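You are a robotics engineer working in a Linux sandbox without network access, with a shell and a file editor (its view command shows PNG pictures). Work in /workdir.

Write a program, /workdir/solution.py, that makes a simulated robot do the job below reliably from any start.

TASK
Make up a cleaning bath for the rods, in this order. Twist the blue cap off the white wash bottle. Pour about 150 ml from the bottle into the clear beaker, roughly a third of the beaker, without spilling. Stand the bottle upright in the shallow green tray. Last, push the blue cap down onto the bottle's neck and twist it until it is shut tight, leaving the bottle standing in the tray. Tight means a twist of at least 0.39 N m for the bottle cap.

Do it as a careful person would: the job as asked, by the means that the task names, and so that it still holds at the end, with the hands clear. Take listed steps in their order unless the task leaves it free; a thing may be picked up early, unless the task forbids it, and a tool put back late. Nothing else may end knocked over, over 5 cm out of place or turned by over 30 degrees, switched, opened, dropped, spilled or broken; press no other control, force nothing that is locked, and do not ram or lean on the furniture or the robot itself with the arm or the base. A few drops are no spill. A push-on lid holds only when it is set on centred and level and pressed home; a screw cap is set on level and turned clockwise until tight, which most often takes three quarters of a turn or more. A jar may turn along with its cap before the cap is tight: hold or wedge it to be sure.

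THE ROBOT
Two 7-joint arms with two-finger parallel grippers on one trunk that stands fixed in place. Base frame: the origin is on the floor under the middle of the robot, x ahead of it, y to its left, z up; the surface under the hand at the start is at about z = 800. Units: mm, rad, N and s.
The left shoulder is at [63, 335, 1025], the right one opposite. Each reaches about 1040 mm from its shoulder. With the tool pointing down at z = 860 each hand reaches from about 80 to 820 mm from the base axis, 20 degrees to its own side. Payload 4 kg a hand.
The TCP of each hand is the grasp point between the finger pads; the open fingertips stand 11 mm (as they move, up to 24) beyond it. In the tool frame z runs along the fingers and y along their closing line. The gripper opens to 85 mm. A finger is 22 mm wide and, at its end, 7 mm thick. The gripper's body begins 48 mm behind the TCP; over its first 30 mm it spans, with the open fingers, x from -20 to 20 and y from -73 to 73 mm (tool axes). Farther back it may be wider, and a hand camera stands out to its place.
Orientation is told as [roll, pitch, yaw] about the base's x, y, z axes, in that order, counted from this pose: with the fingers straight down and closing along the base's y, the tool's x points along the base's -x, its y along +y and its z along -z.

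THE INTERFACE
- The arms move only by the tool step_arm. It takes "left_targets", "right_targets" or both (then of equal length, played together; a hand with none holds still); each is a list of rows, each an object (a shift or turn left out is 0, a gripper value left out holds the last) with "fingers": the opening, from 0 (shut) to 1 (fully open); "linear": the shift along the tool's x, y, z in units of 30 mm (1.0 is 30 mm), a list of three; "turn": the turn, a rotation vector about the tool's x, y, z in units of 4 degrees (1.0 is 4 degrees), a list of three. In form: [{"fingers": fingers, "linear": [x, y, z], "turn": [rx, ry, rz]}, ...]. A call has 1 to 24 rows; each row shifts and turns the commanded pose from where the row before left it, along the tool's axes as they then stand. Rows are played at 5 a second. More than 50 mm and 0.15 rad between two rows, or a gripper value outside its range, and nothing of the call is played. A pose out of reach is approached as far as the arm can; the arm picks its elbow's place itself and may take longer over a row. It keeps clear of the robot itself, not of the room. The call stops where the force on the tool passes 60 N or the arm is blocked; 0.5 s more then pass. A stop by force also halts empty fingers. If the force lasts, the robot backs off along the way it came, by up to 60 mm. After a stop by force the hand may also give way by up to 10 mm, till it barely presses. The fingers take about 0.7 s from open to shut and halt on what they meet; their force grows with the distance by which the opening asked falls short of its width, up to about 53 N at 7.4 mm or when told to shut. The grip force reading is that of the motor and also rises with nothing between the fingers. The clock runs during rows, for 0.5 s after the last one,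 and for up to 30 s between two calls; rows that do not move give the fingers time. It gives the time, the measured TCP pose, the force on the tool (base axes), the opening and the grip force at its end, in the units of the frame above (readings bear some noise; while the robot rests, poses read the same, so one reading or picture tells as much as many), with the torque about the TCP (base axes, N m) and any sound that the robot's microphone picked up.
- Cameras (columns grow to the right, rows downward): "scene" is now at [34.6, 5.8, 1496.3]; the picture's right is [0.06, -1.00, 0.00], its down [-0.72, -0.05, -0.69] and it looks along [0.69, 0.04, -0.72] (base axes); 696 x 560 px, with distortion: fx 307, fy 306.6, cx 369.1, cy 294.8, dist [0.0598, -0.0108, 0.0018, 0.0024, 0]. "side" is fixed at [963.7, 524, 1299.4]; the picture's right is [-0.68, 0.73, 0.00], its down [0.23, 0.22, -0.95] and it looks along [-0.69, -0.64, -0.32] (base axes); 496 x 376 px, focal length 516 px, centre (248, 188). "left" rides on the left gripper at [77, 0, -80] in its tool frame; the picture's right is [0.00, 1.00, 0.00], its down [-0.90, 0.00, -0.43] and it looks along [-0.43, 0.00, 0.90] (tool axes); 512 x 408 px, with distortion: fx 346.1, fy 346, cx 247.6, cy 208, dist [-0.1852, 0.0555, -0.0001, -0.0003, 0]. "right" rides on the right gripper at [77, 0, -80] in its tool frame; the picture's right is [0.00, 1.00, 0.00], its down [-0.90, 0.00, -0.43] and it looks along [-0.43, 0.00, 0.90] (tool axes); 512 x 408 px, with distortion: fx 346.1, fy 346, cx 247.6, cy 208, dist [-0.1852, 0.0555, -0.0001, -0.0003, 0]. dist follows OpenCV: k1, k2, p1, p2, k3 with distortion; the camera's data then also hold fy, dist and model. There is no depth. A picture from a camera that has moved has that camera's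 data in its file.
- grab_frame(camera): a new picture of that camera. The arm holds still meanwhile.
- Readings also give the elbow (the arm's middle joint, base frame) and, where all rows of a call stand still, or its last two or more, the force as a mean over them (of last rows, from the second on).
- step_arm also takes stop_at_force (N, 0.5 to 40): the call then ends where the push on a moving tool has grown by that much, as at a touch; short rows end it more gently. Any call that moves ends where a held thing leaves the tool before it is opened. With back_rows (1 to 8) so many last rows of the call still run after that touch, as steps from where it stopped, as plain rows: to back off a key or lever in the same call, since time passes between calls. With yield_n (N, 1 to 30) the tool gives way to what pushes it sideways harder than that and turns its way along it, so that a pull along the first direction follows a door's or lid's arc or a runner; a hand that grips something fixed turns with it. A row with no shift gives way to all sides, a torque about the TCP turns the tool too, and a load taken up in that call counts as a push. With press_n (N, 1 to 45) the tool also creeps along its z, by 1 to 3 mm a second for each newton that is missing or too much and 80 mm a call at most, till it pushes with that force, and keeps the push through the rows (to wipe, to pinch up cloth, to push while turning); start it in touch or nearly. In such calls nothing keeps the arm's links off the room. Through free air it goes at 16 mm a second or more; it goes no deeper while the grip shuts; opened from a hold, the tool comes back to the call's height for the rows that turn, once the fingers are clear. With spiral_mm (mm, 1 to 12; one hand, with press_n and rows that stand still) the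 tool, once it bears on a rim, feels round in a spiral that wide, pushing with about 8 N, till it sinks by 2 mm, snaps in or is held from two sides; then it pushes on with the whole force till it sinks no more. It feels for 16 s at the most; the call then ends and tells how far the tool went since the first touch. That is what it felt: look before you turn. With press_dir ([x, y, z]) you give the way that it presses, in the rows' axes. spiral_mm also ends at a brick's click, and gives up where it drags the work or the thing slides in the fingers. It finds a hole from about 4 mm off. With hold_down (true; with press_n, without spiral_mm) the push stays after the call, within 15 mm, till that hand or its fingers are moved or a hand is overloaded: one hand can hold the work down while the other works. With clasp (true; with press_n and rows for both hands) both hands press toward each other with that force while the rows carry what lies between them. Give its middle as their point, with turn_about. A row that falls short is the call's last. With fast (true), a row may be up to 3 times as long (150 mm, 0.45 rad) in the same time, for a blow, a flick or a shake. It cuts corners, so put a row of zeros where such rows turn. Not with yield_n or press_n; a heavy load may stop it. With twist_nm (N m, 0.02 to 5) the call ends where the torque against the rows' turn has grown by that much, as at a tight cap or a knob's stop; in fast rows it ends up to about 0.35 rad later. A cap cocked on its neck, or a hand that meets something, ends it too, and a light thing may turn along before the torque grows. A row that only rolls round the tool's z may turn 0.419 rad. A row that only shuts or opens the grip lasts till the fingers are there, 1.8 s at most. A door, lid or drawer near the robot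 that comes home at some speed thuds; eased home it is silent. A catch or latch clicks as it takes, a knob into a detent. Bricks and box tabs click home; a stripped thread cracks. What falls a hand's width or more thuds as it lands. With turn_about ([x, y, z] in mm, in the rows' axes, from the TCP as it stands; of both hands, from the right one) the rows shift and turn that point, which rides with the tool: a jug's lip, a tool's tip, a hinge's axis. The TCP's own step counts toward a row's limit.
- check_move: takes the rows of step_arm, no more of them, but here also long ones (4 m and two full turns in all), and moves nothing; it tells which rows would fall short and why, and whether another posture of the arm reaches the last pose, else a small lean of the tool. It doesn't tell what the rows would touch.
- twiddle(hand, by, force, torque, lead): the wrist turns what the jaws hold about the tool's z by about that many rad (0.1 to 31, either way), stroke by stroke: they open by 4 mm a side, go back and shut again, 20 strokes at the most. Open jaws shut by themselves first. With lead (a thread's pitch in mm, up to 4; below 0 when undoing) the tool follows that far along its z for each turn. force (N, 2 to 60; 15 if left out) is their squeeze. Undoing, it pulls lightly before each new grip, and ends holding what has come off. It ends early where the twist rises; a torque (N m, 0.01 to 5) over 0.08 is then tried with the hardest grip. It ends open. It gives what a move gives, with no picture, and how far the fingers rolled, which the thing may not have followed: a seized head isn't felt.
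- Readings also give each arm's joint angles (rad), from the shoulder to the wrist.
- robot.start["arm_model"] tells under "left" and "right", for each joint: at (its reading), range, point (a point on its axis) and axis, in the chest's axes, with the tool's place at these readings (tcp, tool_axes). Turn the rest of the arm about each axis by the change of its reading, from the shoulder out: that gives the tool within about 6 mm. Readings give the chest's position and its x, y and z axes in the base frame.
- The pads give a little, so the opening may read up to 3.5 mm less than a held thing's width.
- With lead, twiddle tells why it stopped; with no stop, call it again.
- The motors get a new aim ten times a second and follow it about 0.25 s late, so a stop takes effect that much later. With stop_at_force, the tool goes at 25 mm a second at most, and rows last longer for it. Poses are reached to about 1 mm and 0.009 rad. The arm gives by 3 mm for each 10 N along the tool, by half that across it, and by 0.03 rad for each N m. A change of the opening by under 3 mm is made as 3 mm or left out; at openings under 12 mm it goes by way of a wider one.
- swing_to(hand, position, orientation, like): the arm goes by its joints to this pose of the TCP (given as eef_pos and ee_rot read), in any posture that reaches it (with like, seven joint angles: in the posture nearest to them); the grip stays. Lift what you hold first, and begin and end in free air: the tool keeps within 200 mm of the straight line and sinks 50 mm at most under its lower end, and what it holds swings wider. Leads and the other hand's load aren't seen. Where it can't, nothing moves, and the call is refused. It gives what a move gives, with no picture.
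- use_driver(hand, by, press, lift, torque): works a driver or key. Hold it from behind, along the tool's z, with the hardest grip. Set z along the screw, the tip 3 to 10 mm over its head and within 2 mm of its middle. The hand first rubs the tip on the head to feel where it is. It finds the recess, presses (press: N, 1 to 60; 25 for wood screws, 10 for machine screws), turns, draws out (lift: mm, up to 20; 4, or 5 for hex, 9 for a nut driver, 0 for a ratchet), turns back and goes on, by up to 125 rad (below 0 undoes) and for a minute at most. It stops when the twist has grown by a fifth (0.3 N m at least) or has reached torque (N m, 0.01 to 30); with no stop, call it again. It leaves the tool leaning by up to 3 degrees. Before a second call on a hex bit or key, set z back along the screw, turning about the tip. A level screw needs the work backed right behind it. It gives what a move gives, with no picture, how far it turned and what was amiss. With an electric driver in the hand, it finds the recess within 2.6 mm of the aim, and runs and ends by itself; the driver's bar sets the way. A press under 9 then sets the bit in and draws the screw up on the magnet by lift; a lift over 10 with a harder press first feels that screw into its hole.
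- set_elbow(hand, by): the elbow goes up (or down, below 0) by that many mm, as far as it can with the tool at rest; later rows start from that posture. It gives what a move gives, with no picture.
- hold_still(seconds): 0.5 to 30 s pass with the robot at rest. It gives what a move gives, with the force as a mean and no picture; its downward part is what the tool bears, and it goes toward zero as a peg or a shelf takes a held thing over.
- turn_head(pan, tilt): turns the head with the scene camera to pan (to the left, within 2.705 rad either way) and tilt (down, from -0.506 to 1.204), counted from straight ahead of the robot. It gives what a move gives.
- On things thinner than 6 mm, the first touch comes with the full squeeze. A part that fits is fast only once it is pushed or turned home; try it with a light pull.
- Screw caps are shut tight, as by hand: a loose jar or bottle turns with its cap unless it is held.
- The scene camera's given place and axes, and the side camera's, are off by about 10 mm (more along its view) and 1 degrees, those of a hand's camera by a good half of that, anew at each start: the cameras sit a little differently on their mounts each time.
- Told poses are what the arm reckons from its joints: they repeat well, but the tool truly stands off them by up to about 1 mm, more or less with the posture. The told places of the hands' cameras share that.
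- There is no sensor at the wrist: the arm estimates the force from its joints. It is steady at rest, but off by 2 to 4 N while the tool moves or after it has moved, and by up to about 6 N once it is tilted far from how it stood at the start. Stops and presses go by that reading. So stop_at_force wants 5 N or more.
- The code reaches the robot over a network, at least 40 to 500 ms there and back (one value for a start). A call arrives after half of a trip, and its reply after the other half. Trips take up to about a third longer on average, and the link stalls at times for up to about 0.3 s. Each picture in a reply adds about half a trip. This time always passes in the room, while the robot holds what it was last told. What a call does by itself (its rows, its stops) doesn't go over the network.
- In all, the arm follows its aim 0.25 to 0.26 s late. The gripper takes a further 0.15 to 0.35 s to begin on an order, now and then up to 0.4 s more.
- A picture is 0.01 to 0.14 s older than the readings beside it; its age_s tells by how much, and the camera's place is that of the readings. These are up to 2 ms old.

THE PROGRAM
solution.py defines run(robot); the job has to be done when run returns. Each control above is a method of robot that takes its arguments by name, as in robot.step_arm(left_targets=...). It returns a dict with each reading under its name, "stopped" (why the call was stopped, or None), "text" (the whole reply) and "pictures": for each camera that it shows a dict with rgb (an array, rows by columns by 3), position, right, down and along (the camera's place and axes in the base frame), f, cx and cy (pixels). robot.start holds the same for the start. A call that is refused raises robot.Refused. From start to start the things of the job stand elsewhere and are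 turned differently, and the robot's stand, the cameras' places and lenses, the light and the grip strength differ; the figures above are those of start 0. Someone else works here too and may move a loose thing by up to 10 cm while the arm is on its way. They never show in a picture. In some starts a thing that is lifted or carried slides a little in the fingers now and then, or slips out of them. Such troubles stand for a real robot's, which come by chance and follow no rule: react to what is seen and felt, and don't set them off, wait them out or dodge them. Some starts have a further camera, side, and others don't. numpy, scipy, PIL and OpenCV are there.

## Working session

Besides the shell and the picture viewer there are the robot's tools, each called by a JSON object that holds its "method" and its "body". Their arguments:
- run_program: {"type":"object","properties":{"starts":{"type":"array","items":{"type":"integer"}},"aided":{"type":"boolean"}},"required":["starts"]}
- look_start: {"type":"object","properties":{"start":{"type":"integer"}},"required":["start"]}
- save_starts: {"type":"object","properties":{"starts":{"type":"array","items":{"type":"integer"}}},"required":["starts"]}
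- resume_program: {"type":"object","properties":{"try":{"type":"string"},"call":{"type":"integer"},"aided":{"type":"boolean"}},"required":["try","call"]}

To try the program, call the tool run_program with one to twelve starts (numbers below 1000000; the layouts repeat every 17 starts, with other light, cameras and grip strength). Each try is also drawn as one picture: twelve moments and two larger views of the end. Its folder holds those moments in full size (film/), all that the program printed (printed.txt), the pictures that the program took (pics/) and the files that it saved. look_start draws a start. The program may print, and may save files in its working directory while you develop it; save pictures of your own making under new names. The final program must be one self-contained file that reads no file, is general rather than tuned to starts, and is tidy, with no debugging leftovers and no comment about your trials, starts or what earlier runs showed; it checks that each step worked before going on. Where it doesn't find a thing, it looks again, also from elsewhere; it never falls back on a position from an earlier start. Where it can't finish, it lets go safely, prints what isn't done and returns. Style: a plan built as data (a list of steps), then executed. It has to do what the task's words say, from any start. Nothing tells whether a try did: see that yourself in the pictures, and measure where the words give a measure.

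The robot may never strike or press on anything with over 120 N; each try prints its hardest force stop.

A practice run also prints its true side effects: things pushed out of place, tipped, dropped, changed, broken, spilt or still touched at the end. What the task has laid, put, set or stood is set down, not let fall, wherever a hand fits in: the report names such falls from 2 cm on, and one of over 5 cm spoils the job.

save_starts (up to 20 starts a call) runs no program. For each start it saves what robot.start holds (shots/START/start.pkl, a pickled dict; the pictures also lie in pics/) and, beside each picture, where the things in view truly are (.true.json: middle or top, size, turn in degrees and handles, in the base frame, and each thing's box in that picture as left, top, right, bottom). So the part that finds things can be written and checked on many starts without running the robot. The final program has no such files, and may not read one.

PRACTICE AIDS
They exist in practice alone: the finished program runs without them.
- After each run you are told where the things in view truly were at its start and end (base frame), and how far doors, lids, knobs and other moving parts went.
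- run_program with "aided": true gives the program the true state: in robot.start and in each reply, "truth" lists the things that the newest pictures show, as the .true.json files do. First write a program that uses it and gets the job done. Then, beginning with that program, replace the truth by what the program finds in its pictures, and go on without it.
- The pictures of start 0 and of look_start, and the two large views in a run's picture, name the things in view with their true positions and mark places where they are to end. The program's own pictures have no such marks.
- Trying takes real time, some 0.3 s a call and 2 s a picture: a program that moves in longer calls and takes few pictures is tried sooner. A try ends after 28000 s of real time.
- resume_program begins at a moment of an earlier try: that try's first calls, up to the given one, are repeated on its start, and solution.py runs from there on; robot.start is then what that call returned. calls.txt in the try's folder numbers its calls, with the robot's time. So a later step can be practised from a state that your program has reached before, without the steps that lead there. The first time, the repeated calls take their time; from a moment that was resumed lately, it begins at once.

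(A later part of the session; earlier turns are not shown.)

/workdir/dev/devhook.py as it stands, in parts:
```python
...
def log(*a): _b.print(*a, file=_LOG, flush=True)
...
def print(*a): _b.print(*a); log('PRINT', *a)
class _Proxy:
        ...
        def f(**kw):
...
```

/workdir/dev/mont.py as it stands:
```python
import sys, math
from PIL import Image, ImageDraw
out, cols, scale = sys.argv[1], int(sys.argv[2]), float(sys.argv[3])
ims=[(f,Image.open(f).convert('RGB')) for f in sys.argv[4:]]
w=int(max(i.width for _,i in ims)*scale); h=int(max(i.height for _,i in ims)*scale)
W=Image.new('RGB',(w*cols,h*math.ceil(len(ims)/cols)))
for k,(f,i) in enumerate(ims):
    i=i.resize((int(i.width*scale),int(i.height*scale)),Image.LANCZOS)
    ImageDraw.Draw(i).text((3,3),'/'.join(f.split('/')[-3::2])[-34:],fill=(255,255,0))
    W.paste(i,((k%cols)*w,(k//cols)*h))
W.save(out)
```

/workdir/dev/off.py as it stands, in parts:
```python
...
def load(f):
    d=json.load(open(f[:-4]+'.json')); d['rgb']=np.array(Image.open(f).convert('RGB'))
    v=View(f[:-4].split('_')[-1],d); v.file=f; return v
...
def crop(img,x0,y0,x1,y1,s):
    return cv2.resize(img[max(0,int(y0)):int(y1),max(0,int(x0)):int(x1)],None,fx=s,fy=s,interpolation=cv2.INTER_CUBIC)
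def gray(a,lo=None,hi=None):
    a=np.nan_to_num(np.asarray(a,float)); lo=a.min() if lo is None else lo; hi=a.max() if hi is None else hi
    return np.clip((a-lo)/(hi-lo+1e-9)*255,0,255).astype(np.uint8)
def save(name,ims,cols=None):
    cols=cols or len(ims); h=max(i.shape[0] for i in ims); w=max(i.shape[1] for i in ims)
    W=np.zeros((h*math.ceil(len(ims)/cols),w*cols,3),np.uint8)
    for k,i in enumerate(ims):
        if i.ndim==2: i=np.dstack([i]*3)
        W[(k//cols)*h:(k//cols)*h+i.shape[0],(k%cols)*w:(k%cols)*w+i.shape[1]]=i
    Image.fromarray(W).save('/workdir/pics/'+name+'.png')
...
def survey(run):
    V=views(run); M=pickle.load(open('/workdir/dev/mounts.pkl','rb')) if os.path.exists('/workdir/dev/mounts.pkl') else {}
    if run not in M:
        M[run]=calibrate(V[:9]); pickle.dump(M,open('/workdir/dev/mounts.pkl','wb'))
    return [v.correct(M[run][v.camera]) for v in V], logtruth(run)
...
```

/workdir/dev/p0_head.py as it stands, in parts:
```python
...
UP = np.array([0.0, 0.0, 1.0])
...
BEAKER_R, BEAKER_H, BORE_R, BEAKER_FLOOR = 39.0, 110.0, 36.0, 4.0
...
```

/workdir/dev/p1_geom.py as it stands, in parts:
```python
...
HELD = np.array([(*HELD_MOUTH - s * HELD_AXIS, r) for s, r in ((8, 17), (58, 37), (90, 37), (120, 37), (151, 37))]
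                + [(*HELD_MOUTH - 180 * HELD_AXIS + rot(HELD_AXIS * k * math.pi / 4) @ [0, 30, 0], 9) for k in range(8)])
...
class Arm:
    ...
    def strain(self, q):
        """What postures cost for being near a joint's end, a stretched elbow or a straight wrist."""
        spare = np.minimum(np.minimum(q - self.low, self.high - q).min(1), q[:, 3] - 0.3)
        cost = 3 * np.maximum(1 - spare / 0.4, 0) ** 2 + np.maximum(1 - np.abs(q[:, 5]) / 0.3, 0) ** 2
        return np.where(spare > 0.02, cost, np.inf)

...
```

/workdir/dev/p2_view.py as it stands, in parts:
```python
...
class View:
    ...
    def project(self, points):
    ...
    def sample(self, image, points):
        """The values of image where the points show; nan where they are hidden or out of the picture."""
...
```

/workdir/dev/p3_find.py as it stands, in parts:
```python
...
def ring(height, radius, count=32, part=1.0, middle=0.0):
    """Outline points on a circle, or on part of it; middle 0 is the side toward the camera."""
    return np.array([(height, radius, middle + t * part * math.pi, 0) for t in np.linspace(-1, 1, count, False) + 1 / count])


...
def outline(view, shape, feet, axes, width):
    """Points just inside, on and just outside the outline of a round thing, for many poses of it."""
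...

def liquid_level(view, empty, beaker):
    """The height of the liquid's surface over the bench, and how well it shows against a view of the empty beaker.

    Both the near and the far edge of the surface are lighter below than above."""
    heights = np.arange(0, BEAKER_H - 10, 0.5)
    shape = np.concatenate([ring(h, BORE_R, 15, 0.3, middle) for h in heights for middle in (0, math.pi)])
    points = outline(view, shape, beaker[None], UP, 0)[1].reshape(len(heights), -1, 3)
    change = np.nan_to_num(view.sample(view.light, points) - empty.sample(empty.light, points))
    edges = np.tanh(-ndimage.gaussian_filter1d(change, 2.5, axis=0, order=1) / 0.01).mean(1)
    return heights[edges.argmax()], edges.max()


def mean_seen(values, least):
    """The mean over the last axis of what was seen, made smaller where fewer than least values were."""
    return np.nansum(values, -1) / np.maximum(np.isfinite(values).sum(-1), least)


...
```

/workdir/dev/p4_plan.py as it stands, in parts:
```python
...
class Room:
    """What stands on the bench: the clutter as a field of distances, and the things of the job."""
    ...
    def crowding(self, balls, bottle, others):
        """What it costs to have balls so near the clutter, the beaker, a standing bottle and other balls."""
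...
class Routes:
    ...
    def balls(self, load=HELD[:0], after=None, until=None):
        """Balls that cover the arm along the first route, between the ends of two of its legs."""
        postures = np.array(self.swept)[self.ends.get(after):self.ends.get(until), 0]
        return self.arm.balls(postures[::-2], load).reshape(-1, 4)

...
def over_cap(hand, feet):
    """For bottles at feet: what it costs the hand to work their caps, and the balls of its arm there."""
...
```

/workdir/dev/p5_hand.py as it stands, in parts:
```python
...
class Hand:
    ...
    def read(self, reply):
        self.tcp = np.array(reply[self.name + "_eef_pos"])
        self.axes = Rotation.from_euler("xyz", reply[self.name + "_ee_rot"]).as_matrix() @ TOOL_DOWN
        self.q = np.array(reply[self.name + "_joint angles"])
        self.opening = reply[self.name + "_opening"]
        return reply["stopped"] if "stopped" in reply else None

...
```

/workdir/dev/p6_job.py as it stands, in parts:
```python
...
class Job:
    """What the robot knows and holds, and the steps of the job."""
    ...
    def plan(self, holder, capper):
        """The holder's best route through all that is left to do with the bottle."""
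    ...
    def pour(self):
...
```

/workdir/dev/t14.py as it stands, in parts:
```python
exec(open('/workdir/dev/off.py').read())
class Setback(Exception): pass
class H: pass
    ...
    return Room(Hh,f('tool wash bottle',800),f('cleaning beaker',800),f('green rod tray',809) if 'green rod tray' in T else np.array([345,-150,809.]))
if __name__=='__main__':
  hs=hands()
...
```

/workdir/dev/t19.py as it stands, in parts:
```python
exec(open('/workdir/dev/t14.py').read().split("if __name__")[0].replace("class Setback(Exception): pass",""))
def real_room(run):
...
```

{"method": "run_program", "body": {"starts": [22,23,35], "aided": true}}

```text
start 22: the program ran to its end; ended at 286 s after 141 calls; force stops 0; side effects: none; picture: runs/011_start22/film.png
truly, at the start (base frame, mm): tool wash bottle middle [526.0, -188.0, 894.0], turned 95.0 degrees; cleaning beaker middle [585.0, 73.0, 855.0], turned 16.0 degrees; green rod tray top [392.0, -172.0, 804.0], turned -109.0 degrees; bottle cap middle [526.0, -188.0, 983.0], turned 95.0 degrees; carbide rod blank middle [335.0, -376.0, 894.0], turned 180.0 degrees; carbide rod blank middle [419.0, -376.0, 894.0], turned 180.0 degrees; carbide rod blank middle [335.0, -418.0, 894.0], turned -110.0 degrees; carbide rod blank middle [335.0, -460.0, 894.0], turned -40.0 degrees; aluminium rod pallet middle [382.0, -418.0, 833.0], turned 180.0 degrees; green rod tray middle [392.0, -172.0, 808.0], turned -109.0 degrees; ruby tipped master pin middle [275.0, -450.0, 852.0], turned 180.0 degrees; felt oiling block middle [290.0, 128.0, 812.0], turned -165.0 degrees; oil felt tin middle [280.0, 8.0, 808.0], turned 180.0 degrees; master pin stand middle [275.0, -450.0, 820.0], turned 180.0 degrees
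truly, at the end (base frame, mm): tool wash bottle middle [393.0, -175.0, 903.0], turned 78.0 degrees; cleaning beaker middle [585.0, 73.0, 855.0], turned 16.0 degrees; green rod tray top [392.0, -172.0, 804.0], turned -109.0 degrees; bottle cap middle [393.0, -175.0, 992.0], turned 21.0 degrees; green rod tray middle [392.0, -172.0, 808.0], turned -109.0 degrees; carbide rod blank middle [419.0, -376.0, 894.0], turned 180.0 degrees; carbide rod blank middle [335.0, -376.0, 894.0], turned 180.0 degrees; carbide rod blank middle [335.0, -418.0, 894.0], turned -110.0 degrees; aluminium rod pallet middle [382.0, -418.0, 833.0], turned 180.0 degrees; oil felt tin middle [280.0, 8.0, 808.0], turned 180.0 degrees; carbide rod blank middle [335.0, -460.0, 894.0], turned -40.0 degrees; ruby tipped master pin middle [275.0, -450.0, 852.0], turned 180.0 degrees; master pin stand middle [275.0, -450.0, 820.0], turned 180.0 degrees; steel setting block middle [682.0, -232.0, 811.0], turned 180.0 degrees; felt oiling block middle [290.0, 128.0, 812.0], turned -165.0 degrees
truly, parts that move: station power selector turns from 0 (shut) to 60 (open) degrees: 60 at the start, 60 to 60 on the way, 60 at the end; demag button slides from 0 (shut) to 4 (open) mm: -0 at the start, -0 to -0 on the way, -0 at the end; demagnetiser lid turns from 0 (shut) to 105 (open) degrees: -0 at the start, -0 to -0 on the way, -0 at the end; reset button slides from 0 (shut) to 4 (open) mm: -0 at the start, -0 to -0 on the way, -0 at the end
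take the hands clear: no clear way was found for the arm
take the hands clear: no clear way was found for the arm
take the hands clear: no clear way was found for the arm
take the hands clear: no clear way was found for the arm
not done: take the hands clear

start 23: the program ran to its end; ended at 215 s after 110 calls; force stops 0; side effects: wash bottle is still touched; wash bottle/cap is still touched; picture: runs/011_start23/film.png
truly, at the start (base frame, mm): tool wash bottle middle [527.0, -92.0, 894.0], turned 88.0 degrees; cleaning beaker middle [403.0, 30.0, 855.0], turned 76.0 degrees; green rod tray top [351.0, -143.0, 804.0], turned -37.0 degrees; bottle cap middle [527.0, -92.0, 983.0], turned 88.0 degrees; carbide rod blank middle [369.0, -376.0, 894.0], turned -180.0 degrees; carbide rod blank middle [285.0, -376.0, 894.0], turned -180.0 degrees; carbide rod blank middle [285.0, -418.0, 894.0], turned -110.0 degrees; carbide rod blank middle [285.0, -460.0, 894.0], turned -40.0 degrees; aluminium rod pallet middle [332.0, -418.0, 833.0], turned -180.0 degrees; green rod tray middle [351.0, -143.0, 808.0], turned -37.0 degrees; ruby tipped master pin middle [225.0, -450.0, 852.0], turned -180.0 degrees; oil felt tin middle [230.0, 81.0, 808.0], turned -180.0 degrees; felt oiling block middle [240.0, 201.0, 812.0], turned -165.0 degrees; master pin stand middle [225.0, -450.0, 820.0], turned -180.0 degrees; steel setting block middle [632.0, -232.0, 811.0], turned -180.0 degrees; station power selector middle [788.0, 150.0, 895.0], turned to 60.0 degrees (shut 0.0, open 60.0)
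truly, at the end (base frame, mm): tool wash bottle middle [352.0, -143.0, 903.0], turned 105.0 degrees; cleaning beaker middle [403.0, 30.0, 855.0], turned 76.0 degrees; green rod tray top [351.0, -143.0, 804.0], turned -37.0 degrees; bottle cap middle [353.0, 17.0, 1115.0], turned 81.0 degrees; green rod tray middle [351.0, -143.0, 808.0], turned -37.0 degrees; carbide rod blank middle [369.0, -376.0, 894.0], turned -180.0 degrees; carbide rod blank middle [285.0, -376.0, 894.0], turned -180.0 degrees; oil felt tin middle [230.0, 81.0, 808.0], turned -180.0 degrees; aluminium rod pallet middle [332.0, -418.0, 833.0], turned -180.0 degrees; carbide rod blank middle [285.0, -418.0, 894.0], turned -110.0 degrees; steel setting block middle [632.0, -232.0, 811.0], turned -180.0 degrees; carbide rod blank middle [285.0, -460.0, 894.0], turned -40.0 degrees; ruby tipped master pin middle [225.0, -450.0, 852.0], turned -180.0 degrees; master pin stand middle [225.0, -450.0, 820.0], turned -180.0 degrees; felt oiling block middle [240.0, 201.0, 812.0], turned -165.0 degrees
truly, parts that move: station power selector turns from 0 (shut) to 60 (open) degrees: 60 at the start, 60 to 60 on the way, 60 at the end; demag button slides from 0 (shut) to 4 (open) mm: -0 at the start, -0 to -0 on the way, -0 at the end; reset button slides from 0 (shut) to 4 (open) mm: -0 at the start, -0 to -0 on the way, -0 at the end; blow button slides from 0 (shut) to 4 (open) mm: -0 at the start, -0 to -0 on the way, -0 at the end; demagnetiser lid turns from 0 (shut) to 105 (open) degrees: -0 at the start, -0 to -0 on the way, -0 at the end; stop button slides from 0 (shut) to 4 (open) mm: -0 at the start, -0 to -0 on the way, -0 at the end
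screw the cap on tight: no clear way was found for the arm
screw the cap on tight: no clear way was found for the arm
screw the cap on tight: no clear way was found for the arm
screw the cap on tight: no clear way was found for the arm
not done: screw the cap on tight

start 35: the program ran to its end; ended at 132 s after 62 calls; force stops 0; side effects: wash bottle is still touched; wash bottle/cap is still touched; picture: runs/011_start35/film.png
truly, at the start (base frame, mm): tool wash bottle middle [681.0, -38.0, 894.0], turned 34.0 degrees; cleaning beaker middle [756.0, 189.0, 855.0], turned 93.0 degrees; green rod tray top [529.0, 67.0, 804.0], turned 44.0 degrees; bottle cap middle [681.0, -38.0, 983.0], turned 34.0 degrees; carbide rod blank middle [469.0, -377.0, 894.0], turned 180.0 degrees; carbide rod blank middle [385.0, -376.0, 894.0], turned 180.0 degrees; green rod tray middle [529.0, 67.0, 808.0], turned 44.0 degrees; carbide rod blank middle [385.0, -418.0, 894.0], turned -110.0 degrees; oil felt tin middle [330.0, 258.0, 808.0], turned 180.0 degrees; aluminium rod pallet middle [432.0, -419.0, 833.0], turned 180.0 degrees; carbide rod blank middle [385.0, -460.0, 894.0], turned -40.0 degrees; felt oiling block middle [340.0, 378.0, 812.0], turned -165.0 degrees; steel setting block middle [732.0, -232.0, 811.0], turned 180.0 degrees; ruby tipped master pin middle [325.0, -450.0, 852.0], turned 180.0 degrees
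truly, at the end (base frame, mm): tool wash bottle middle [700.0, 90.0, 928.0], turned 63.0 degrees; cleaning beaker middle [756.0, 189.0, 855.0], turned 93.0 degrees; green rod tray top [529.0, 67.0, 804.0], turned 44.0 degrees; bottle cap middle [619.0, 111.0, 1106.0], turned -13.0 degrees; station power selector middle [888.0, 150.0, 895.0], turned to 60.0 degrees (shut 0.0, open 60.0); green rod tray middle [529.0, 67.0, 808.0], turned 44.0 degrees; reset button middle [940.0, 105.0, 882.0], slid to -0.0 (shut 0.0, open 4.0); demag button middle [939.0, 161.0, 882.0], slid to -0.0 (shut 0.0, open 4.0); wiping cloth middle [758.0, 341.0, 801.0], its own corners [[834.0, 436.0, 802.0], [669.0, 418.0, 801.0], [684.0, 252.0, 801.0], [850.0, 270.0, 801.0]], 100% lying open; stop button middle [993.0, 111.0, 882.0], slid to -0.0 (shut 0.0, open 4.0); blow button middle [989.0, 171.0, 882.0], slid to -0.0 (shut 0.0, open 4.0); steel setting block middle [732.0, -232.0, 811.0], turned 180.0 degrees; bench brush middle [567.0, 397.0, 822.0], turned -160.0 degrees; station emergency stop middle [1054.0, 137.0, 899.0], slid to 0.0 (shut 0.0, open 6.0); demagnetiser lid middle [986.0, -127.0, 874.0], turned to -0.0 degrees (shut 0.0, open 105.0); oil felt tin middle [330.0, 258.0, 808.0], turned 180.0 degrees
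truly, parts that move: station power selector turns from 0 (shut) to 60 (open) degrees: 60 at the start, 60 to 60 on the way, 60 at the end; reset button slides from 0 (shut) to 4 (open) mm: -0 at the start, -0 to -0 on the way, -0 at the end; demagnetiser lid turns from 0 (shut) to 105 (open) degrees: -0 at the start, -0 to -0 on the way, -0 at the end; demag button slides from 0 (shut) to 4 (open) mm: -0 at the start, -0 to -0 on the way, -0 at the end; stop button slides from 0 (shut) to 4 (open) mm: -0 at the start, -0 to -0 on the way, -0 at the end; blow button slides from 0 (shut) to 4 (open) mm: -0 at the start, -0 to -0 on the way, -0 at the end; station emergency stop slides from 0 (shut) to 6 (open) mm: 0 at the start, 0 to 0 on the way, 0 at the end
pour 150 ml into the beaker: the beaker was not found again
pour 150 ml into the beaker: the beaker has been moved
pour 150 ml into the beaker: no clear way was found for the arm
pour 150 ml into the beaker: no clear way was found for the arm
not done: pour 150 ml into the beaker
```

```bash
cd /workdir; ./lg 011_start22 | grep -v ' find\| see bottle' ; ./lg 011_start23 | grep 'plan\|pour\|cap'; ./lg 011_start35 | tail -22; grep 'NOTE watch' runs/011_start35/log.txt; grep -A1 '_targets' runs/011_start23/log.txt | grep '^      r' | tail -1;  grep -A1 '_targets' runs/011_start23/log.txt | grep '^      l' | tail -1
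```

```text
== 011_start22
 plan left [3.56] {'grip': [527, -190, 895, 285], 'to beaker': [469, 70, 930, 270], 'to tray': [393, -175, 930, 270]}
 plan right [5.51] {'grip': [526, -186, 895, 90], 'shift': [510, -68, 930, 90], 'to beaker': [669, -9, 930, 45], 'to tray': [392, -171, 930, 120]}
 plan left [3.56] {'grip': [527, -190, 895, 285], 'to beaker': [469, 70, 930, 270], 'to tray': [393, -175, 930, 270]}
 plan left [3.24] {'to beaker': [469, 70, 930, 270], 'to tray': [393, -175, 930, 270]}
 see cap [ 525.36 -186.93 991. ] 0.8
 see cap [ 525.38 -186.17 991. ] 0.77
35 twiddle 105.0 {'hand': 'right', 'by': -12.0, 'force': 50, 'lead': -4.0} STOP it has come off its thread and is still held -5.428 
 cap and mouth [ 526.69 -187.59 988. ] 0.92 [-0.88 0.77 5.22 0.01] 0.89
 plan left [3.24] {'to beaker': [469, 70, 930, 270], 'to tray': [393, -175, 930, 270]}
 beaker [585.28 75.66 800. ] 0.6
 pour 80.0 11.0 0.5957168 28.5 0.51
 pour 83.0 25.0 0.7968946 85.5 0.49
 pour 84.84 34.5 0.7084305 124.18 0.48
 pour 85.58 38.5 0.6024247 140.47 0.45
 pour 85.88 44.0 0.37332213 162.86 0.44
 poured 39.0 0.2684521 142.5
 plan left [1.17] {'to tray': [393, -175, 930, 270]}
102 step_arm 204.7  STOP stopped in row 8 (left hand): the force on the tool changed by as much as was asked; the c 
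 cap and mouth [ 392.78 -176.77 997. ] 0.79 [-1.79 -0.15 5.87 0. ] 0.82
112 step_arm 221.2  STOP stopped in row 7 (right hand): the force on the tool changed by as much as was asked; the 
 touch [np.float64(-0.6341407384683342), np.float64(-0.14992152617013407), np.float64(4.6473713439654505)] -0.01 5.65
 pressed 5.55
 turned [ 393.6 -175. 1005.2 -4.97 1.56 0. ] 3.55
 see cap [ 392.04 -174.62 1001. ] 0.74
 see cap [ 392.14 -174.54 1001. ] 0.72
123 twiddle 264.1 {'hand': 'right', 'by': 8.0, 'force': 30, 'torque': 0.6, 'lead': 4.0} STOP the twist at the wrist rose to the torque asked for 1.187
 twiddled the twist at the wrist rose to the torque asked for [ 392.2 -174.7 1004.3 -2.35 1.57 0. ]
 see cap [ 392.65 -176.4 1000. ] 0.83
PRINT take the hands clear: no clear way was found for the arm
PRINT take the hands clear: no clear way was found for the arm
PRINT take the hands clear: no clear way was found for the arm
PRINT take the hands clear: no clear way was found for the arm
PRINT not done: take the hands clear
cpu 33.126552737
 plan left [12.18] {'grip': [527, -94, 895, 270], 'to beaker': [343, 130, 930, 210], 'to tray': [351, -144, 930, 210]}
 plan right [4.03] {'grip': [527, -90, 895, 90], 'shift': [510, -68, 930, 90], 'to beaker': [520, 32, 930, 90], 'to tray': [352, -141, 930, 120]}
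 plan right [4.03] {'grip': [527, -90, 895, 90], 'shift': [510, -68, 930, 90], 'to beaker': [520, 32, 930, 90], 'to tray': [352, -141, 930, 120]}
 plan right [3.58] {'shift': [510, -68, 930, 90], 'to beaker': [516, 2, 930, 75], 'to tray': [352, -141, 930, 120]}
 see cap [509.47 -69.64 991. ] 0.83
 see cap [509.37 -69.42 991. ] 0.78
 cap and mouth [508.94 -69.98 988. ] 0.94 [-1.3 0.19 6.38 0. ] 0.84
 plan right [3.5] {'to beaker': [516, 1, 930, 75], 'to tray': [352, -141, 930, 120]}
 pour 80.0 12.0 0.70327556 32.57 0.85
 pour 83.0 26.5 0.6429052 91.61 0.86
 pour 84.67 35.0 0.6777485 126.22 0.86
 pour 85.35 41.5 0.5368939 152.68 0.88
 poured 39.5 0.58638704 144.54
 plan right [1.72] {'to tray': [352, -141, 930, 120]}
PRINT screw the cap on tight: no clear way was found for the arm
PRINT screw the cap on tight: no clear way was found for the arm
PRINT screw the cap on tight: no clear way was found for the arm
PRINT screw the cap on tight: no clear way was found for the arm
PRINT not done: screw the cap on tight
 see bottle [679.85 -38.04 800. ] 0.69
 plan left [3.12] {'shift': [601, -72, 930, 300], 'to beaker': [700, 89, 930, 330], 'to tray': [530, 66, 930, 285]}
31 step_arm 79.6  STOP stopped in row 8 (left hand): the force on the tool changed by as much as was asked; the c 
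 see bottle [599.71 -69.5 800. ] 0.66
 see cap [601.41 -70.36 991. ] 0.81
 see cap [601.33 -69.13 991. ] 0.71
43 twiddle 112.3 {'hand': 'right', 'by': -12.0, 'force': 50, 'lead': -4.0} STOP it has come off its thread and is still held -5.253 
 cap and mouth [602.57 -70.31 988. ] 0.92 [ 8.09 0.73 -10.09 0.12] 0.62
 plan left [2.97] {'to beaker': [700, 89, 930, 330], 'to tray': [530, 66, 930, 285]}
 find beaker [758.39 189.9 800. ] 0.54
 find beaker [610.19 138.3 800. ] 0.38
 find beaker [611.58 147.52 800. ] 0.38
 find beaker [611.16 147.37 800. ] 0.39
 find beaker [757.32 188.54 800. ] 0.36
PRINT pour 150 ml into the beaker: the beaker was not found again
 plan left [2.9] {'to beaker': [702, 88, 930, 330], 'to tray': [530, 66, 930, 285]}
 find beaker [608.9 145.48 800. ] 0.41
PRINT pour 150 ml into the beaker: the beaker has been moved
PRINT pour 150 ml into the beaker: no clear way was found for the arm
PRINT pour 150 ml into the beaker: no clear way was found for the arm
PRINT not done: pour 150 ml into the beaker
cpu 32.642806389
   NOTE watch [ 627.8   -84.18 1159.31   -5.24    1.09    0.  ] [3.82]
   NOTE watch [ 613.85  108.7  1116.33    0.52    1.09    0.  ] [7.13]
   NOTE watch [ 595.05   26.56 1042.04    0.79    0.67    0.  ] [11.46]
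   NOTE watch [ 615.73  107.54 1136.33    0.52    1.09    0.  ] [10.61]
   NOTE watch [ 615.73  107.54 1136.33    0.52    1.09    0.  ] [15.39]
   NOTE watch [ 615.73  107.54 1136.33    0.52    1.09    0.  ] [20.39]
   NOTE watch [ 615.73  107.54 1116.33    0.52    1.09    0.  ] [5.4]
      r [351.5, -141.8, 904.3] [0.017, -1.136, 2.078] F[2.6, -1.5, 2.1] Tz0.18 o71.1 g55.4 q[-0.17, 0.8, -0.06, 1.9, -0.79, 1.4, -0.39]
      l [352.4, 22.2, 1126.0] [0.0, -0.48, -1.571] F[-2.0, 1.9, -0.4] Tz0.27 o37.2 g55.9 q[1.3, 0.05, 0.85, 1.68, -0.5, 1.24, -1.91]
```

```bash
cd /workdir; cat > pic <<'EOF'
#!/bin/bash
# pic run cols scale n1 n2 ... (PIC numbers)
r=$1; c=$2; s=$3; shift 3; f=(); for n in "$@"; do if [[ $n == *:* ]]; then rr=${n%:*}; n=${n#*:}; else rr=$r; fi; f+=($(ls /workdir/runs/$rr/pics/*.png | grep -v /000_ | sed -n "${n}p")); done; python3 /workdir/dev/mont.py /workdir/pics/m.png $c $s "${f[@]}"
EOF
chmod +x pic; grep ' PIC ' runs/011_start35/log.txt | sed -n '17,24p' | cut -c1-200; grep -A1 twiddle runs/011_start35/log.txt | cut -c1-200;  grep ' PIC ' runs/011_start22/log.txt | sed -n '32,35p' | cut -c1-100; ./pic 011_start35 3 0.85 17 19 21 22 011_start22:33 011_start22:34
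```

```text
45 PIC 17 right {"bottle": [[601.0, -70.0, 894.0], 0], "beaker": [[756.0, 189.0, 855.0], 0], "cap": [[601.0, -71.0, 1042.0], 0], "tray": [[529.0, 67.0, 808.0], 0]}
47 PIC 18 right {"bottle": [[601.0, -70.0, 894.0], 0], "beaker": [[756.0, 189.0, 855.0], 0], "cap": [[617.0, 112.0, 1106.0], 27], "tray": [[529.0, 67.0, 808.0], 0]}
48 PIC 19 scene {"bottle": [[601.0, -70.0, 894.0], 0], "beaker": [[756.0, 189.0, 855.0], 0], "cap": [[616.0, 112.0, 1106.0], 27], "tray": [[529.0, 67.0, 808.0], 0]}
51 PIC 20 right {"bottle": [[700.0, 90.0, 929.0], 0], "beaker": [[756.0, 189.0, 855.0], 0], "cap": [[600.0, 34.0, 1034.0], 52], "tray": [[529.0, 67.0, 808.0], 0]}
52 PIC 21 scene {"bottle": [[700.0, 90.0, 929.0], 0], "beaker": [[756.0, 189.0, 855.0], 0], "cap": [[600.0, 34.0, 1034.0], 52], "tray": [[529.0, 67.0, 808.0], 0]}
54 PIC 22 right {"bottle": [[700.0, 90.0, 929.0], 0], "beaker": [[756.0, 189.0, 855.0], 0], "cap": [[619.0, 111.0, 1125.0], 27], "tray": [[529.0, 67.0, 808.0], 0]}
55 PIC 23 scene {"bottle": [[700.0, 90.0, 928.0], 0], "beaker": [[756.0, 189.0, 855.0], 0], "cap": [[619.0, 111.0, 1125.0], 27], "tray": [[529.0, 67.0, 808.0], 0]}
56 PIC 24 right {"bottle": [[700.0, 90.0, 928.0], 0], "beaker": [[756.0, 189.0, 855.0], 0], "cap": [[619.0, 111.0, 1125.0], 27], "tray": [[529.0, 67.0, 808.0], 0]}
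43 twiddle 112.3 {'hand': 'right', 'by': -12.0, 'force': 50, 'lead': -4.0} STOP it has come off its thread and is still held  -5.253 
      r [603.1, -71.4, 1003.3] [-0.002, -0.002, 0.271] F[-2.0, -1.0, -1.4] Tz0.02 o37.7 g69.8 q[0.22, 0.82, -0.58, 0.87, 0.41, 1.55, 2.75]
79 PIC 32 right {"bottle": [[490.0, 33.0, 943.0], 80], "beaker": [[585.0, 73.0, 855.0], 0], "cap": [
82 PIC 33 right {"bottle": [[491.0, 30.0, 945.0], 83], "beaker": [[585.0, 73.0, 855.0], 0], "cap": [
85 PIC 34 right {"bottle": [[492.0, 29.0, 947.0], 85], "beaker": [[585.0, 73.0, 855.0], 0], "cap": [
88 PIC 35 right {"bottle": [[492.0, 29.0, 947.0], 86], "beaker": [[585.0, 73.0, 855.0], 0], "cap": [
```

View /workdir/pics/m.png

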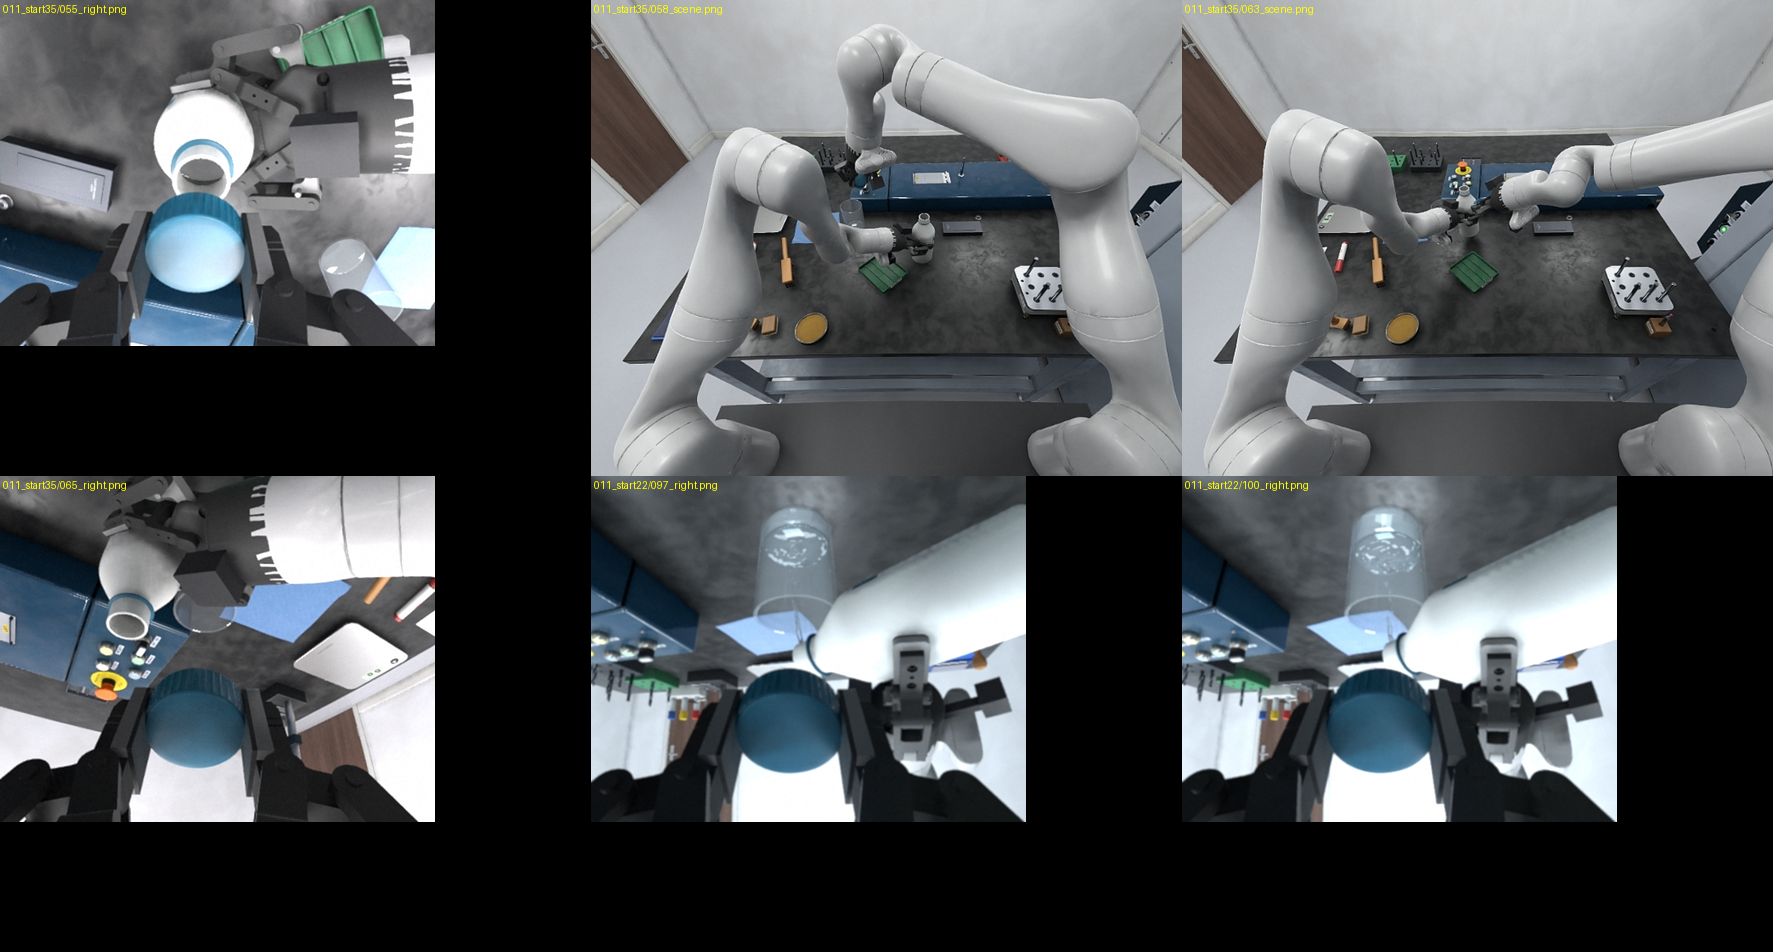

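```bash
cd /workdir/dev && cat >> off.py <<'EOF'
def pours(run):
    """(before view, beaker, [(tilt, view)]) from the log"""
    V,_=survey(run); n=0; out=[]; before=None
    for l in open(f'/workdir/runs/{run}/log.txt'):
        if ' PIC ' in l: n+=1
        if 'NOTE beaker' in l: before=V[n-1]; bk=np.array([float(x) for x in l[l.index('[')+1:l.index(']')].split()]); out=[]
        if 'NOTE pour ' in l: out.append((float(l.split()[2]),V[n-1]))
        if 'NOTE poured' in l: out.append((0,V[n-1]))
    return before,bk,out
EOF
cat > t20.py <<'EOF'
exec(open('/workdir/dev/off.py').read())
ims=[]
for run in sys.argv[1:]:
    b,bk,seq=pours(run)
    c=b.project(bk+45*UP); f=lambda im:crop(im,c[0]-55,c[1]-75,c[0]+55,c[1]+65,2.3)[::-1,::-1]
    ims.append(f(b.rgb))
    for t,v in [seq[-4],seq[-2],seq[-1]]: ims.append(f(v.rgb))
    ims.append(f(gray(seq[-1][1].light-b.light,-0.3,0.4)))
save('m',ims,5)
EOF
python3 t20.py 010_start22 011_start22 011_start23
```

```text
(no output)
```

View /workdir/pics/m.png

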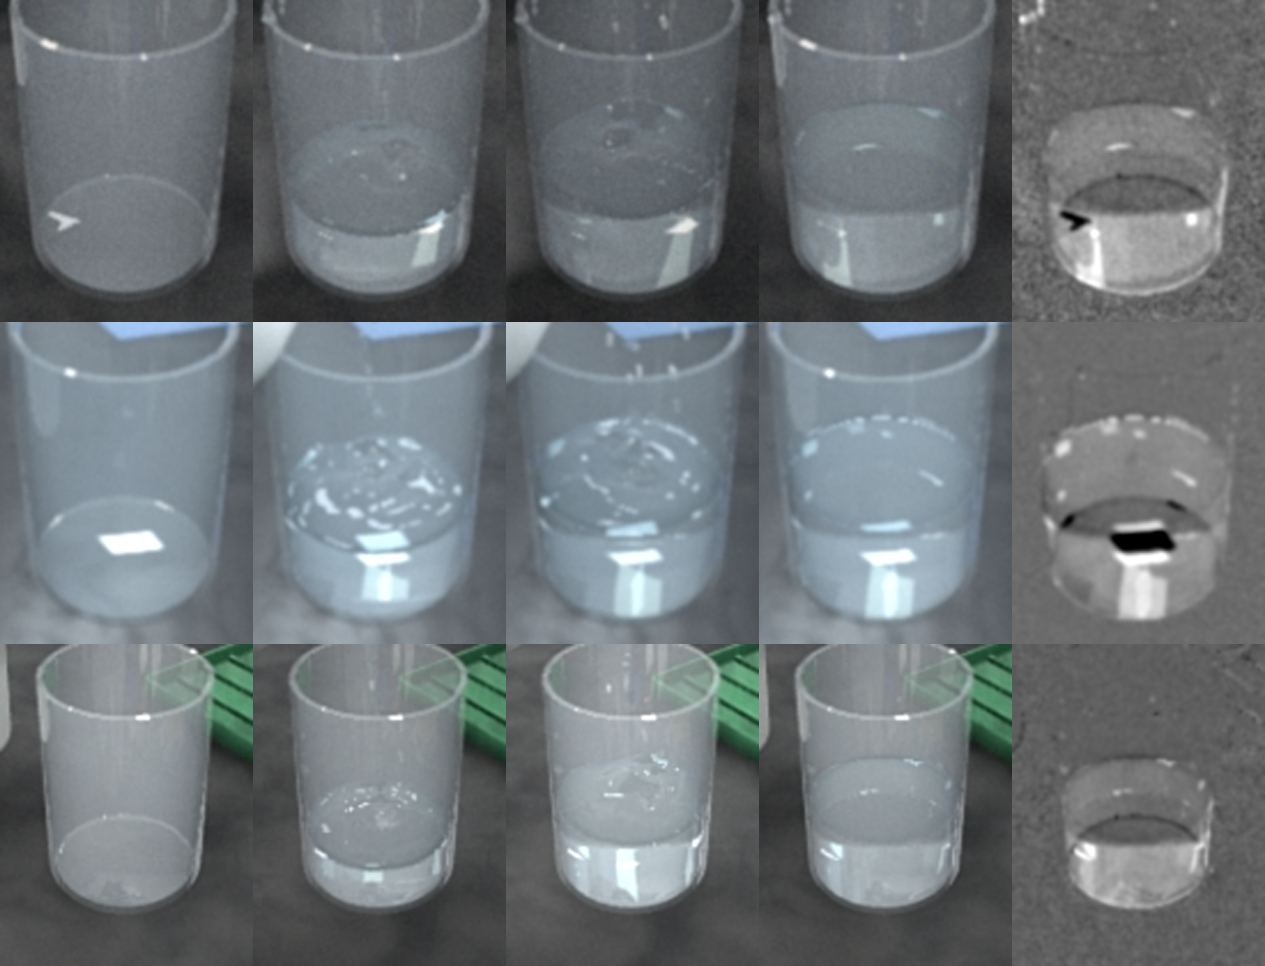

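```bash
cd /workdir/dev && cat > t21.py <<'EOF'
exec(open('/workdir/dev/off.py').read())
ims=[]
for run in sys.argv[1:]:
    b,bk,seq=pours(run)
    heights=np.arange(0,70,0.5)
    for t,v in [seq[-5],seq[-4],seq[-2],seq[-1]]:
        row=[]
        for middle in (0,math.pi):
            shape=np.concatenate([ring(h,BORE_R,36,0.4,middle) for h in heights])
            P=outline(v,shape,bk[None],UP,0)[1].reshape(len(heights),-1,3)
            for ch,s in (('light',0.2),('blue',0.08)):
                d=v.sample(getattr(v,ch),P)-b.sample(getattr(b,ch),P)
                g=cv2.resize(gray(d[::-1],-s,s),None,fx=2,fy=2,interpolation=cv2.INTER_NEAREST); g[:,-2:]=0; g[::20,:6]=255
                row.append(g)
        ims.append(np.hstack(row+[np.zeros((280,14),np.uint8)]))
save('m',ims,4)
EOF
python3 t21.py 010_start22 011_start22 011_start23
```

```text
(no output)
```

View /workdir/pics/m.png

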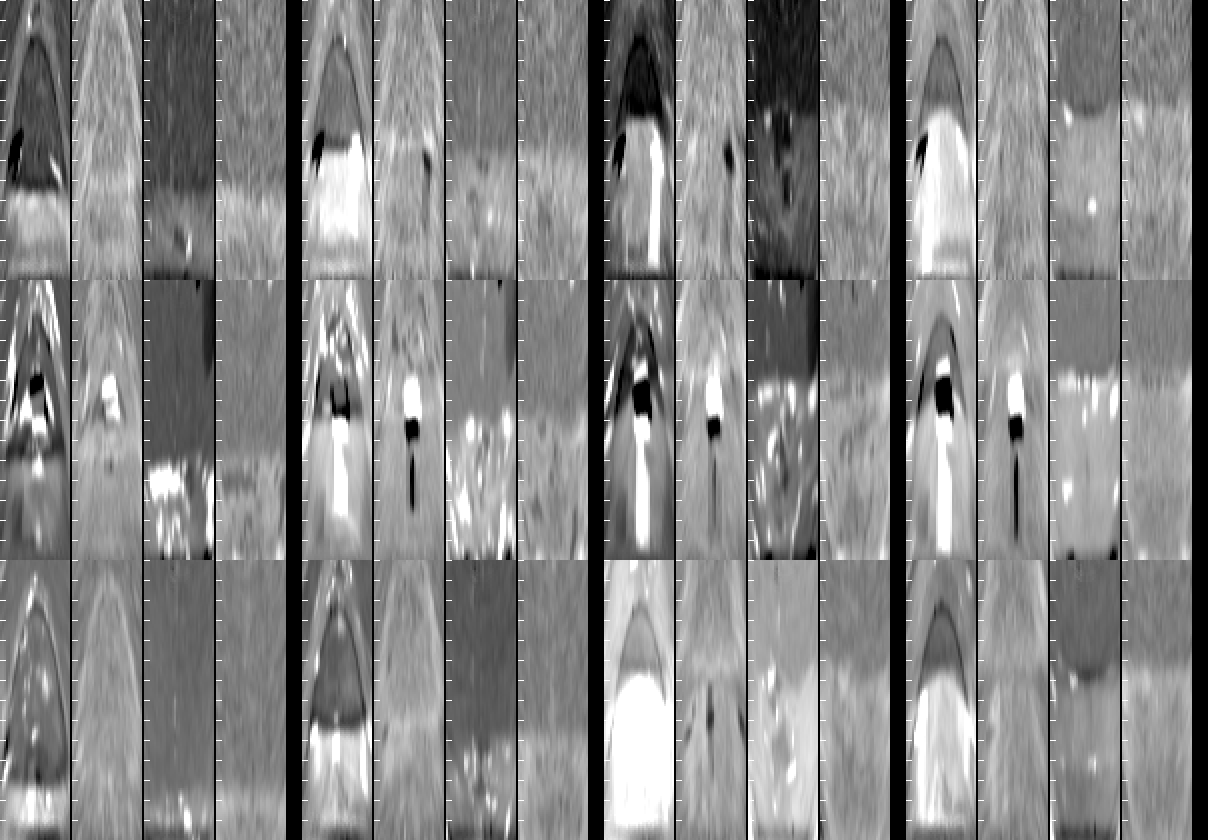

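```bash
cd /workdir/dev && python3 - <<'EOF'
s=open('p3_find.py').read()
a=s.index('def liquid_level'); b=s.index('def mean_seen')
s=s[:a]+'''def liquid_level(view, before, beaker):
    """The height of the liquid's surface over the bench, and how well it shows against a view from before the pour.

    The picture gets lighter below both edges of the surface, and bluer below the far one. As the
    liquid may slosh, each edge is read by itself."""
    heights = np.arange(0, BEAKER_H - 10, 0.5)

    def edge(middle, image, contrast):
        shape = np.concatenate([ring(h, BORE_R, 25, 0.3, middle) for h in heights])
        points = outline(view, shape, beaker[None], UP, 0)[1].reshape(len(heights), -1, 3)
        change = view.sample(getattr(view, image), points) - before.sample(getattr(before, image), points)
        steps = -ndimage.gaussian_filter1d(ndimage.uniform_filter1d(np.nan_to_num(change), 3), 3.5, axis=0, order=1)
        return ndimage.gaussian_filter1d(np.tanh(steps / contrast).mean(1), 2)

    near, far = edge(0, "light", 0.008), edge(math.pi, "light", 0.006) + edge(math.pi, "blue", 0.003)
    slosh = np.abs(heights[:, None] - heights)
    fit = (near[:, None] + far) / 3 - (slosh / 25) ** 2
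    return heights[list(np.unravel_index(fit.argmax(), fit.shape))].mean(), fit.max()


'''+s[b:]
open('p3_find.py','w').write(s)
EOF
cat > t22.py <<'EOF'
exec(open('/workdir/dev/off.py').read())
for run in sys.argv[1:]:
    b,bk,seq=pours(run); R=[(t,*liquid_level(v,b,bk)) for t,v in seq]
    k=[i for i,r in enumerate(R) if r[2]>0.25][0]
    print(run,'noise',round(max(r[2] for r in R[:k]),2),' '.join(f'{t:.1f}:{l:.1f}({q:.2f})' for t,l,q in R[k-1:]))
EOF
python3 t22.py 010_start22 011_start22 011_start23
cat > t23.py <<'EOF'
exec(open('/workdir/dev/t14.py').read().split("if __name__")[0].replace("class Setback(Exception): pass",""))
note=lambda *a: print(*a)
def job_of(run):
    D=pickle.load(open(f'/workdir/runs/{run}/room.pkl','rb'))
    class R: start=pickle.load(open(f'/workdir/runs/{run}/start.pkl','rb'))
    job=Job(R); job.room=Room.__new__(Room); job.room.__dict__.update(D['room'])
    for h,q,p in zip(job.hands,D['q'],D['pose']): h.q,h.pose=q,p
    return job
if __name__=='__main__':
    job=job_of('011_start23'); room=job.room; l,r=job.hands
    rt=job.plan(l,r)
    sw=np.array(rt.swept)[:,0]; print(rt.ends)
    B=l.arm.balls(sw); BH=l.arm.balls(sw,HELD); cap=over_cap(r,room.tray[None])[1][0]
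    print(l.arm.strain(sw).round(1)); print(room.crowding(B,None,HELD[:0]).round(1)); print(room.crowding(BH,None,HELD[:0]).round(1)); print(room.crowding(B,None,cap).round(1))
    HH=(room.field==0).sum(2)*4+800
    save('m',[cv2.resize(cv2.applyColorMap(gray(HH,800,960),cv2.COLORMAP_JET)[::-1,::-1,::-1],None,fx=4,fy=4,interpolation=cv2.INTER_NEAREST)])
EOF
python3 t23.py
```

```text
010_start22 noise 0.08 76.0:32.0(0.07) 78.0:4.8(0.31) 80.0:12.8(0.75) 82.0:21.2(0.75) 84.0:31.5(0.67) 85.0:38.8(0.54) 85.3:41.2(0.50) 0.0:42.0(0.58)
011_start22 noise 0.17 77.0:53.8(0.17) 80.0:11.2(0.57) 83.0:25.2(0.66) 84.8:34.8(0.67) 85.6:38.8(0.65) 85.9:40.8(0.57) 0.0:41.8(0.56)
011_start23 noise 0.14 77.0:36.5(0.14) 80.0:12.2(0.70) 83.0:26.2(0.66) 84.7:34.8(0.65) 85.3:40.5(0.57) 0.0:40.5(0.57)
plan left [12.18] {'grip': [527, -94, 895, 270], 'to beaker': [343, 130, 930, 210], 'to tray': [351, -144, 930, 210]}
{'reach': 6, 'grip': 8, 'to beaker up': 12, 'to beaker': 25, 'pour': 45, 'to tray up': 48, 'to tray': 61, 'into tray': 62, 'away': 67}
[0.  0.  0.  0.  0.  0.  0.  0.  0.  0.  0.  0.  0.  0.  0.  0.  0.2 0.4 0.7 1.  1.3 1.8 1.8 1.8 1.8 1.3 0.9 0.6 0.4 0.1 0.1 0.  0.  0.  0.  0.  0.  0.  0.  0.  0.1 0.3 0.6 1.  1.6 1.3 1.  0.7 0.5
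 0.4 0.4 0.3 0.2 0.2 0.2 0.2 0.2 0.2 0.2 0.3 0.4 0.5 0.5 0.6 0.4 0.3 0.4]
[0.  0.  0.  0.  0.  0.  0.  0.  0.  0.  0.  0.  0.  0.  0.  0.  0.  0.  0.  0.7 1.6 0.1 0.1 0.1 0.1 0.3 0.3 0.6 0.6 0.8 0.1 0.  0.  0.  0.  0.  0.  0.  0.  0.1 0.8 0.8 0.4 0.4 0.1 0.  0.  0.  0.
 0.  0.  0.  0.  0.  0.  0.  0.  0.  0.  0.  0.  0.  0.  0.  0.  0.  0. ]
[0.  0.  0.  0.  0.  0.  0.2 3.3 1.1 0.1 0.  0.  0.  0.  0.  0.  0.  0.  1.4 2.3 1.6 0.1 0.1 0.1 0.1 0.3 0.3 0.6 0.6 1.  1.1 1.1 1.2 1.2 1.3 1.3 1.4 1.3 1.1 1.1 1.  0.8 0.4 0.4 0.1 0.  0.  0.  0.
 0.  0.  0.  0.  0.  0.  0.  0.  0.  0.  0.  0.  5.9 1.2 0.1 0.  0.  0. ]
[0.  0.  0.  0.  0.  0.  0.  0.  0.  0.  0.  0.  0.  0.  0.  0.  0.  0.  0.  0.7 1.6 0.1 0.1 0.1 0.1 0.3 0.3 0.6 0.6 0.8 0.1 0.  0.  0.  0.  0.  0.  0.  0.  0.1 0.8 0.8 0.4 0.4 0.1 0.  0.  0.  0.
 0.  0.  0.  0.  0.  0.8 inf inf inf 0.3 0.  0.  0.  0.  0.  0.  0.  0. ]
```

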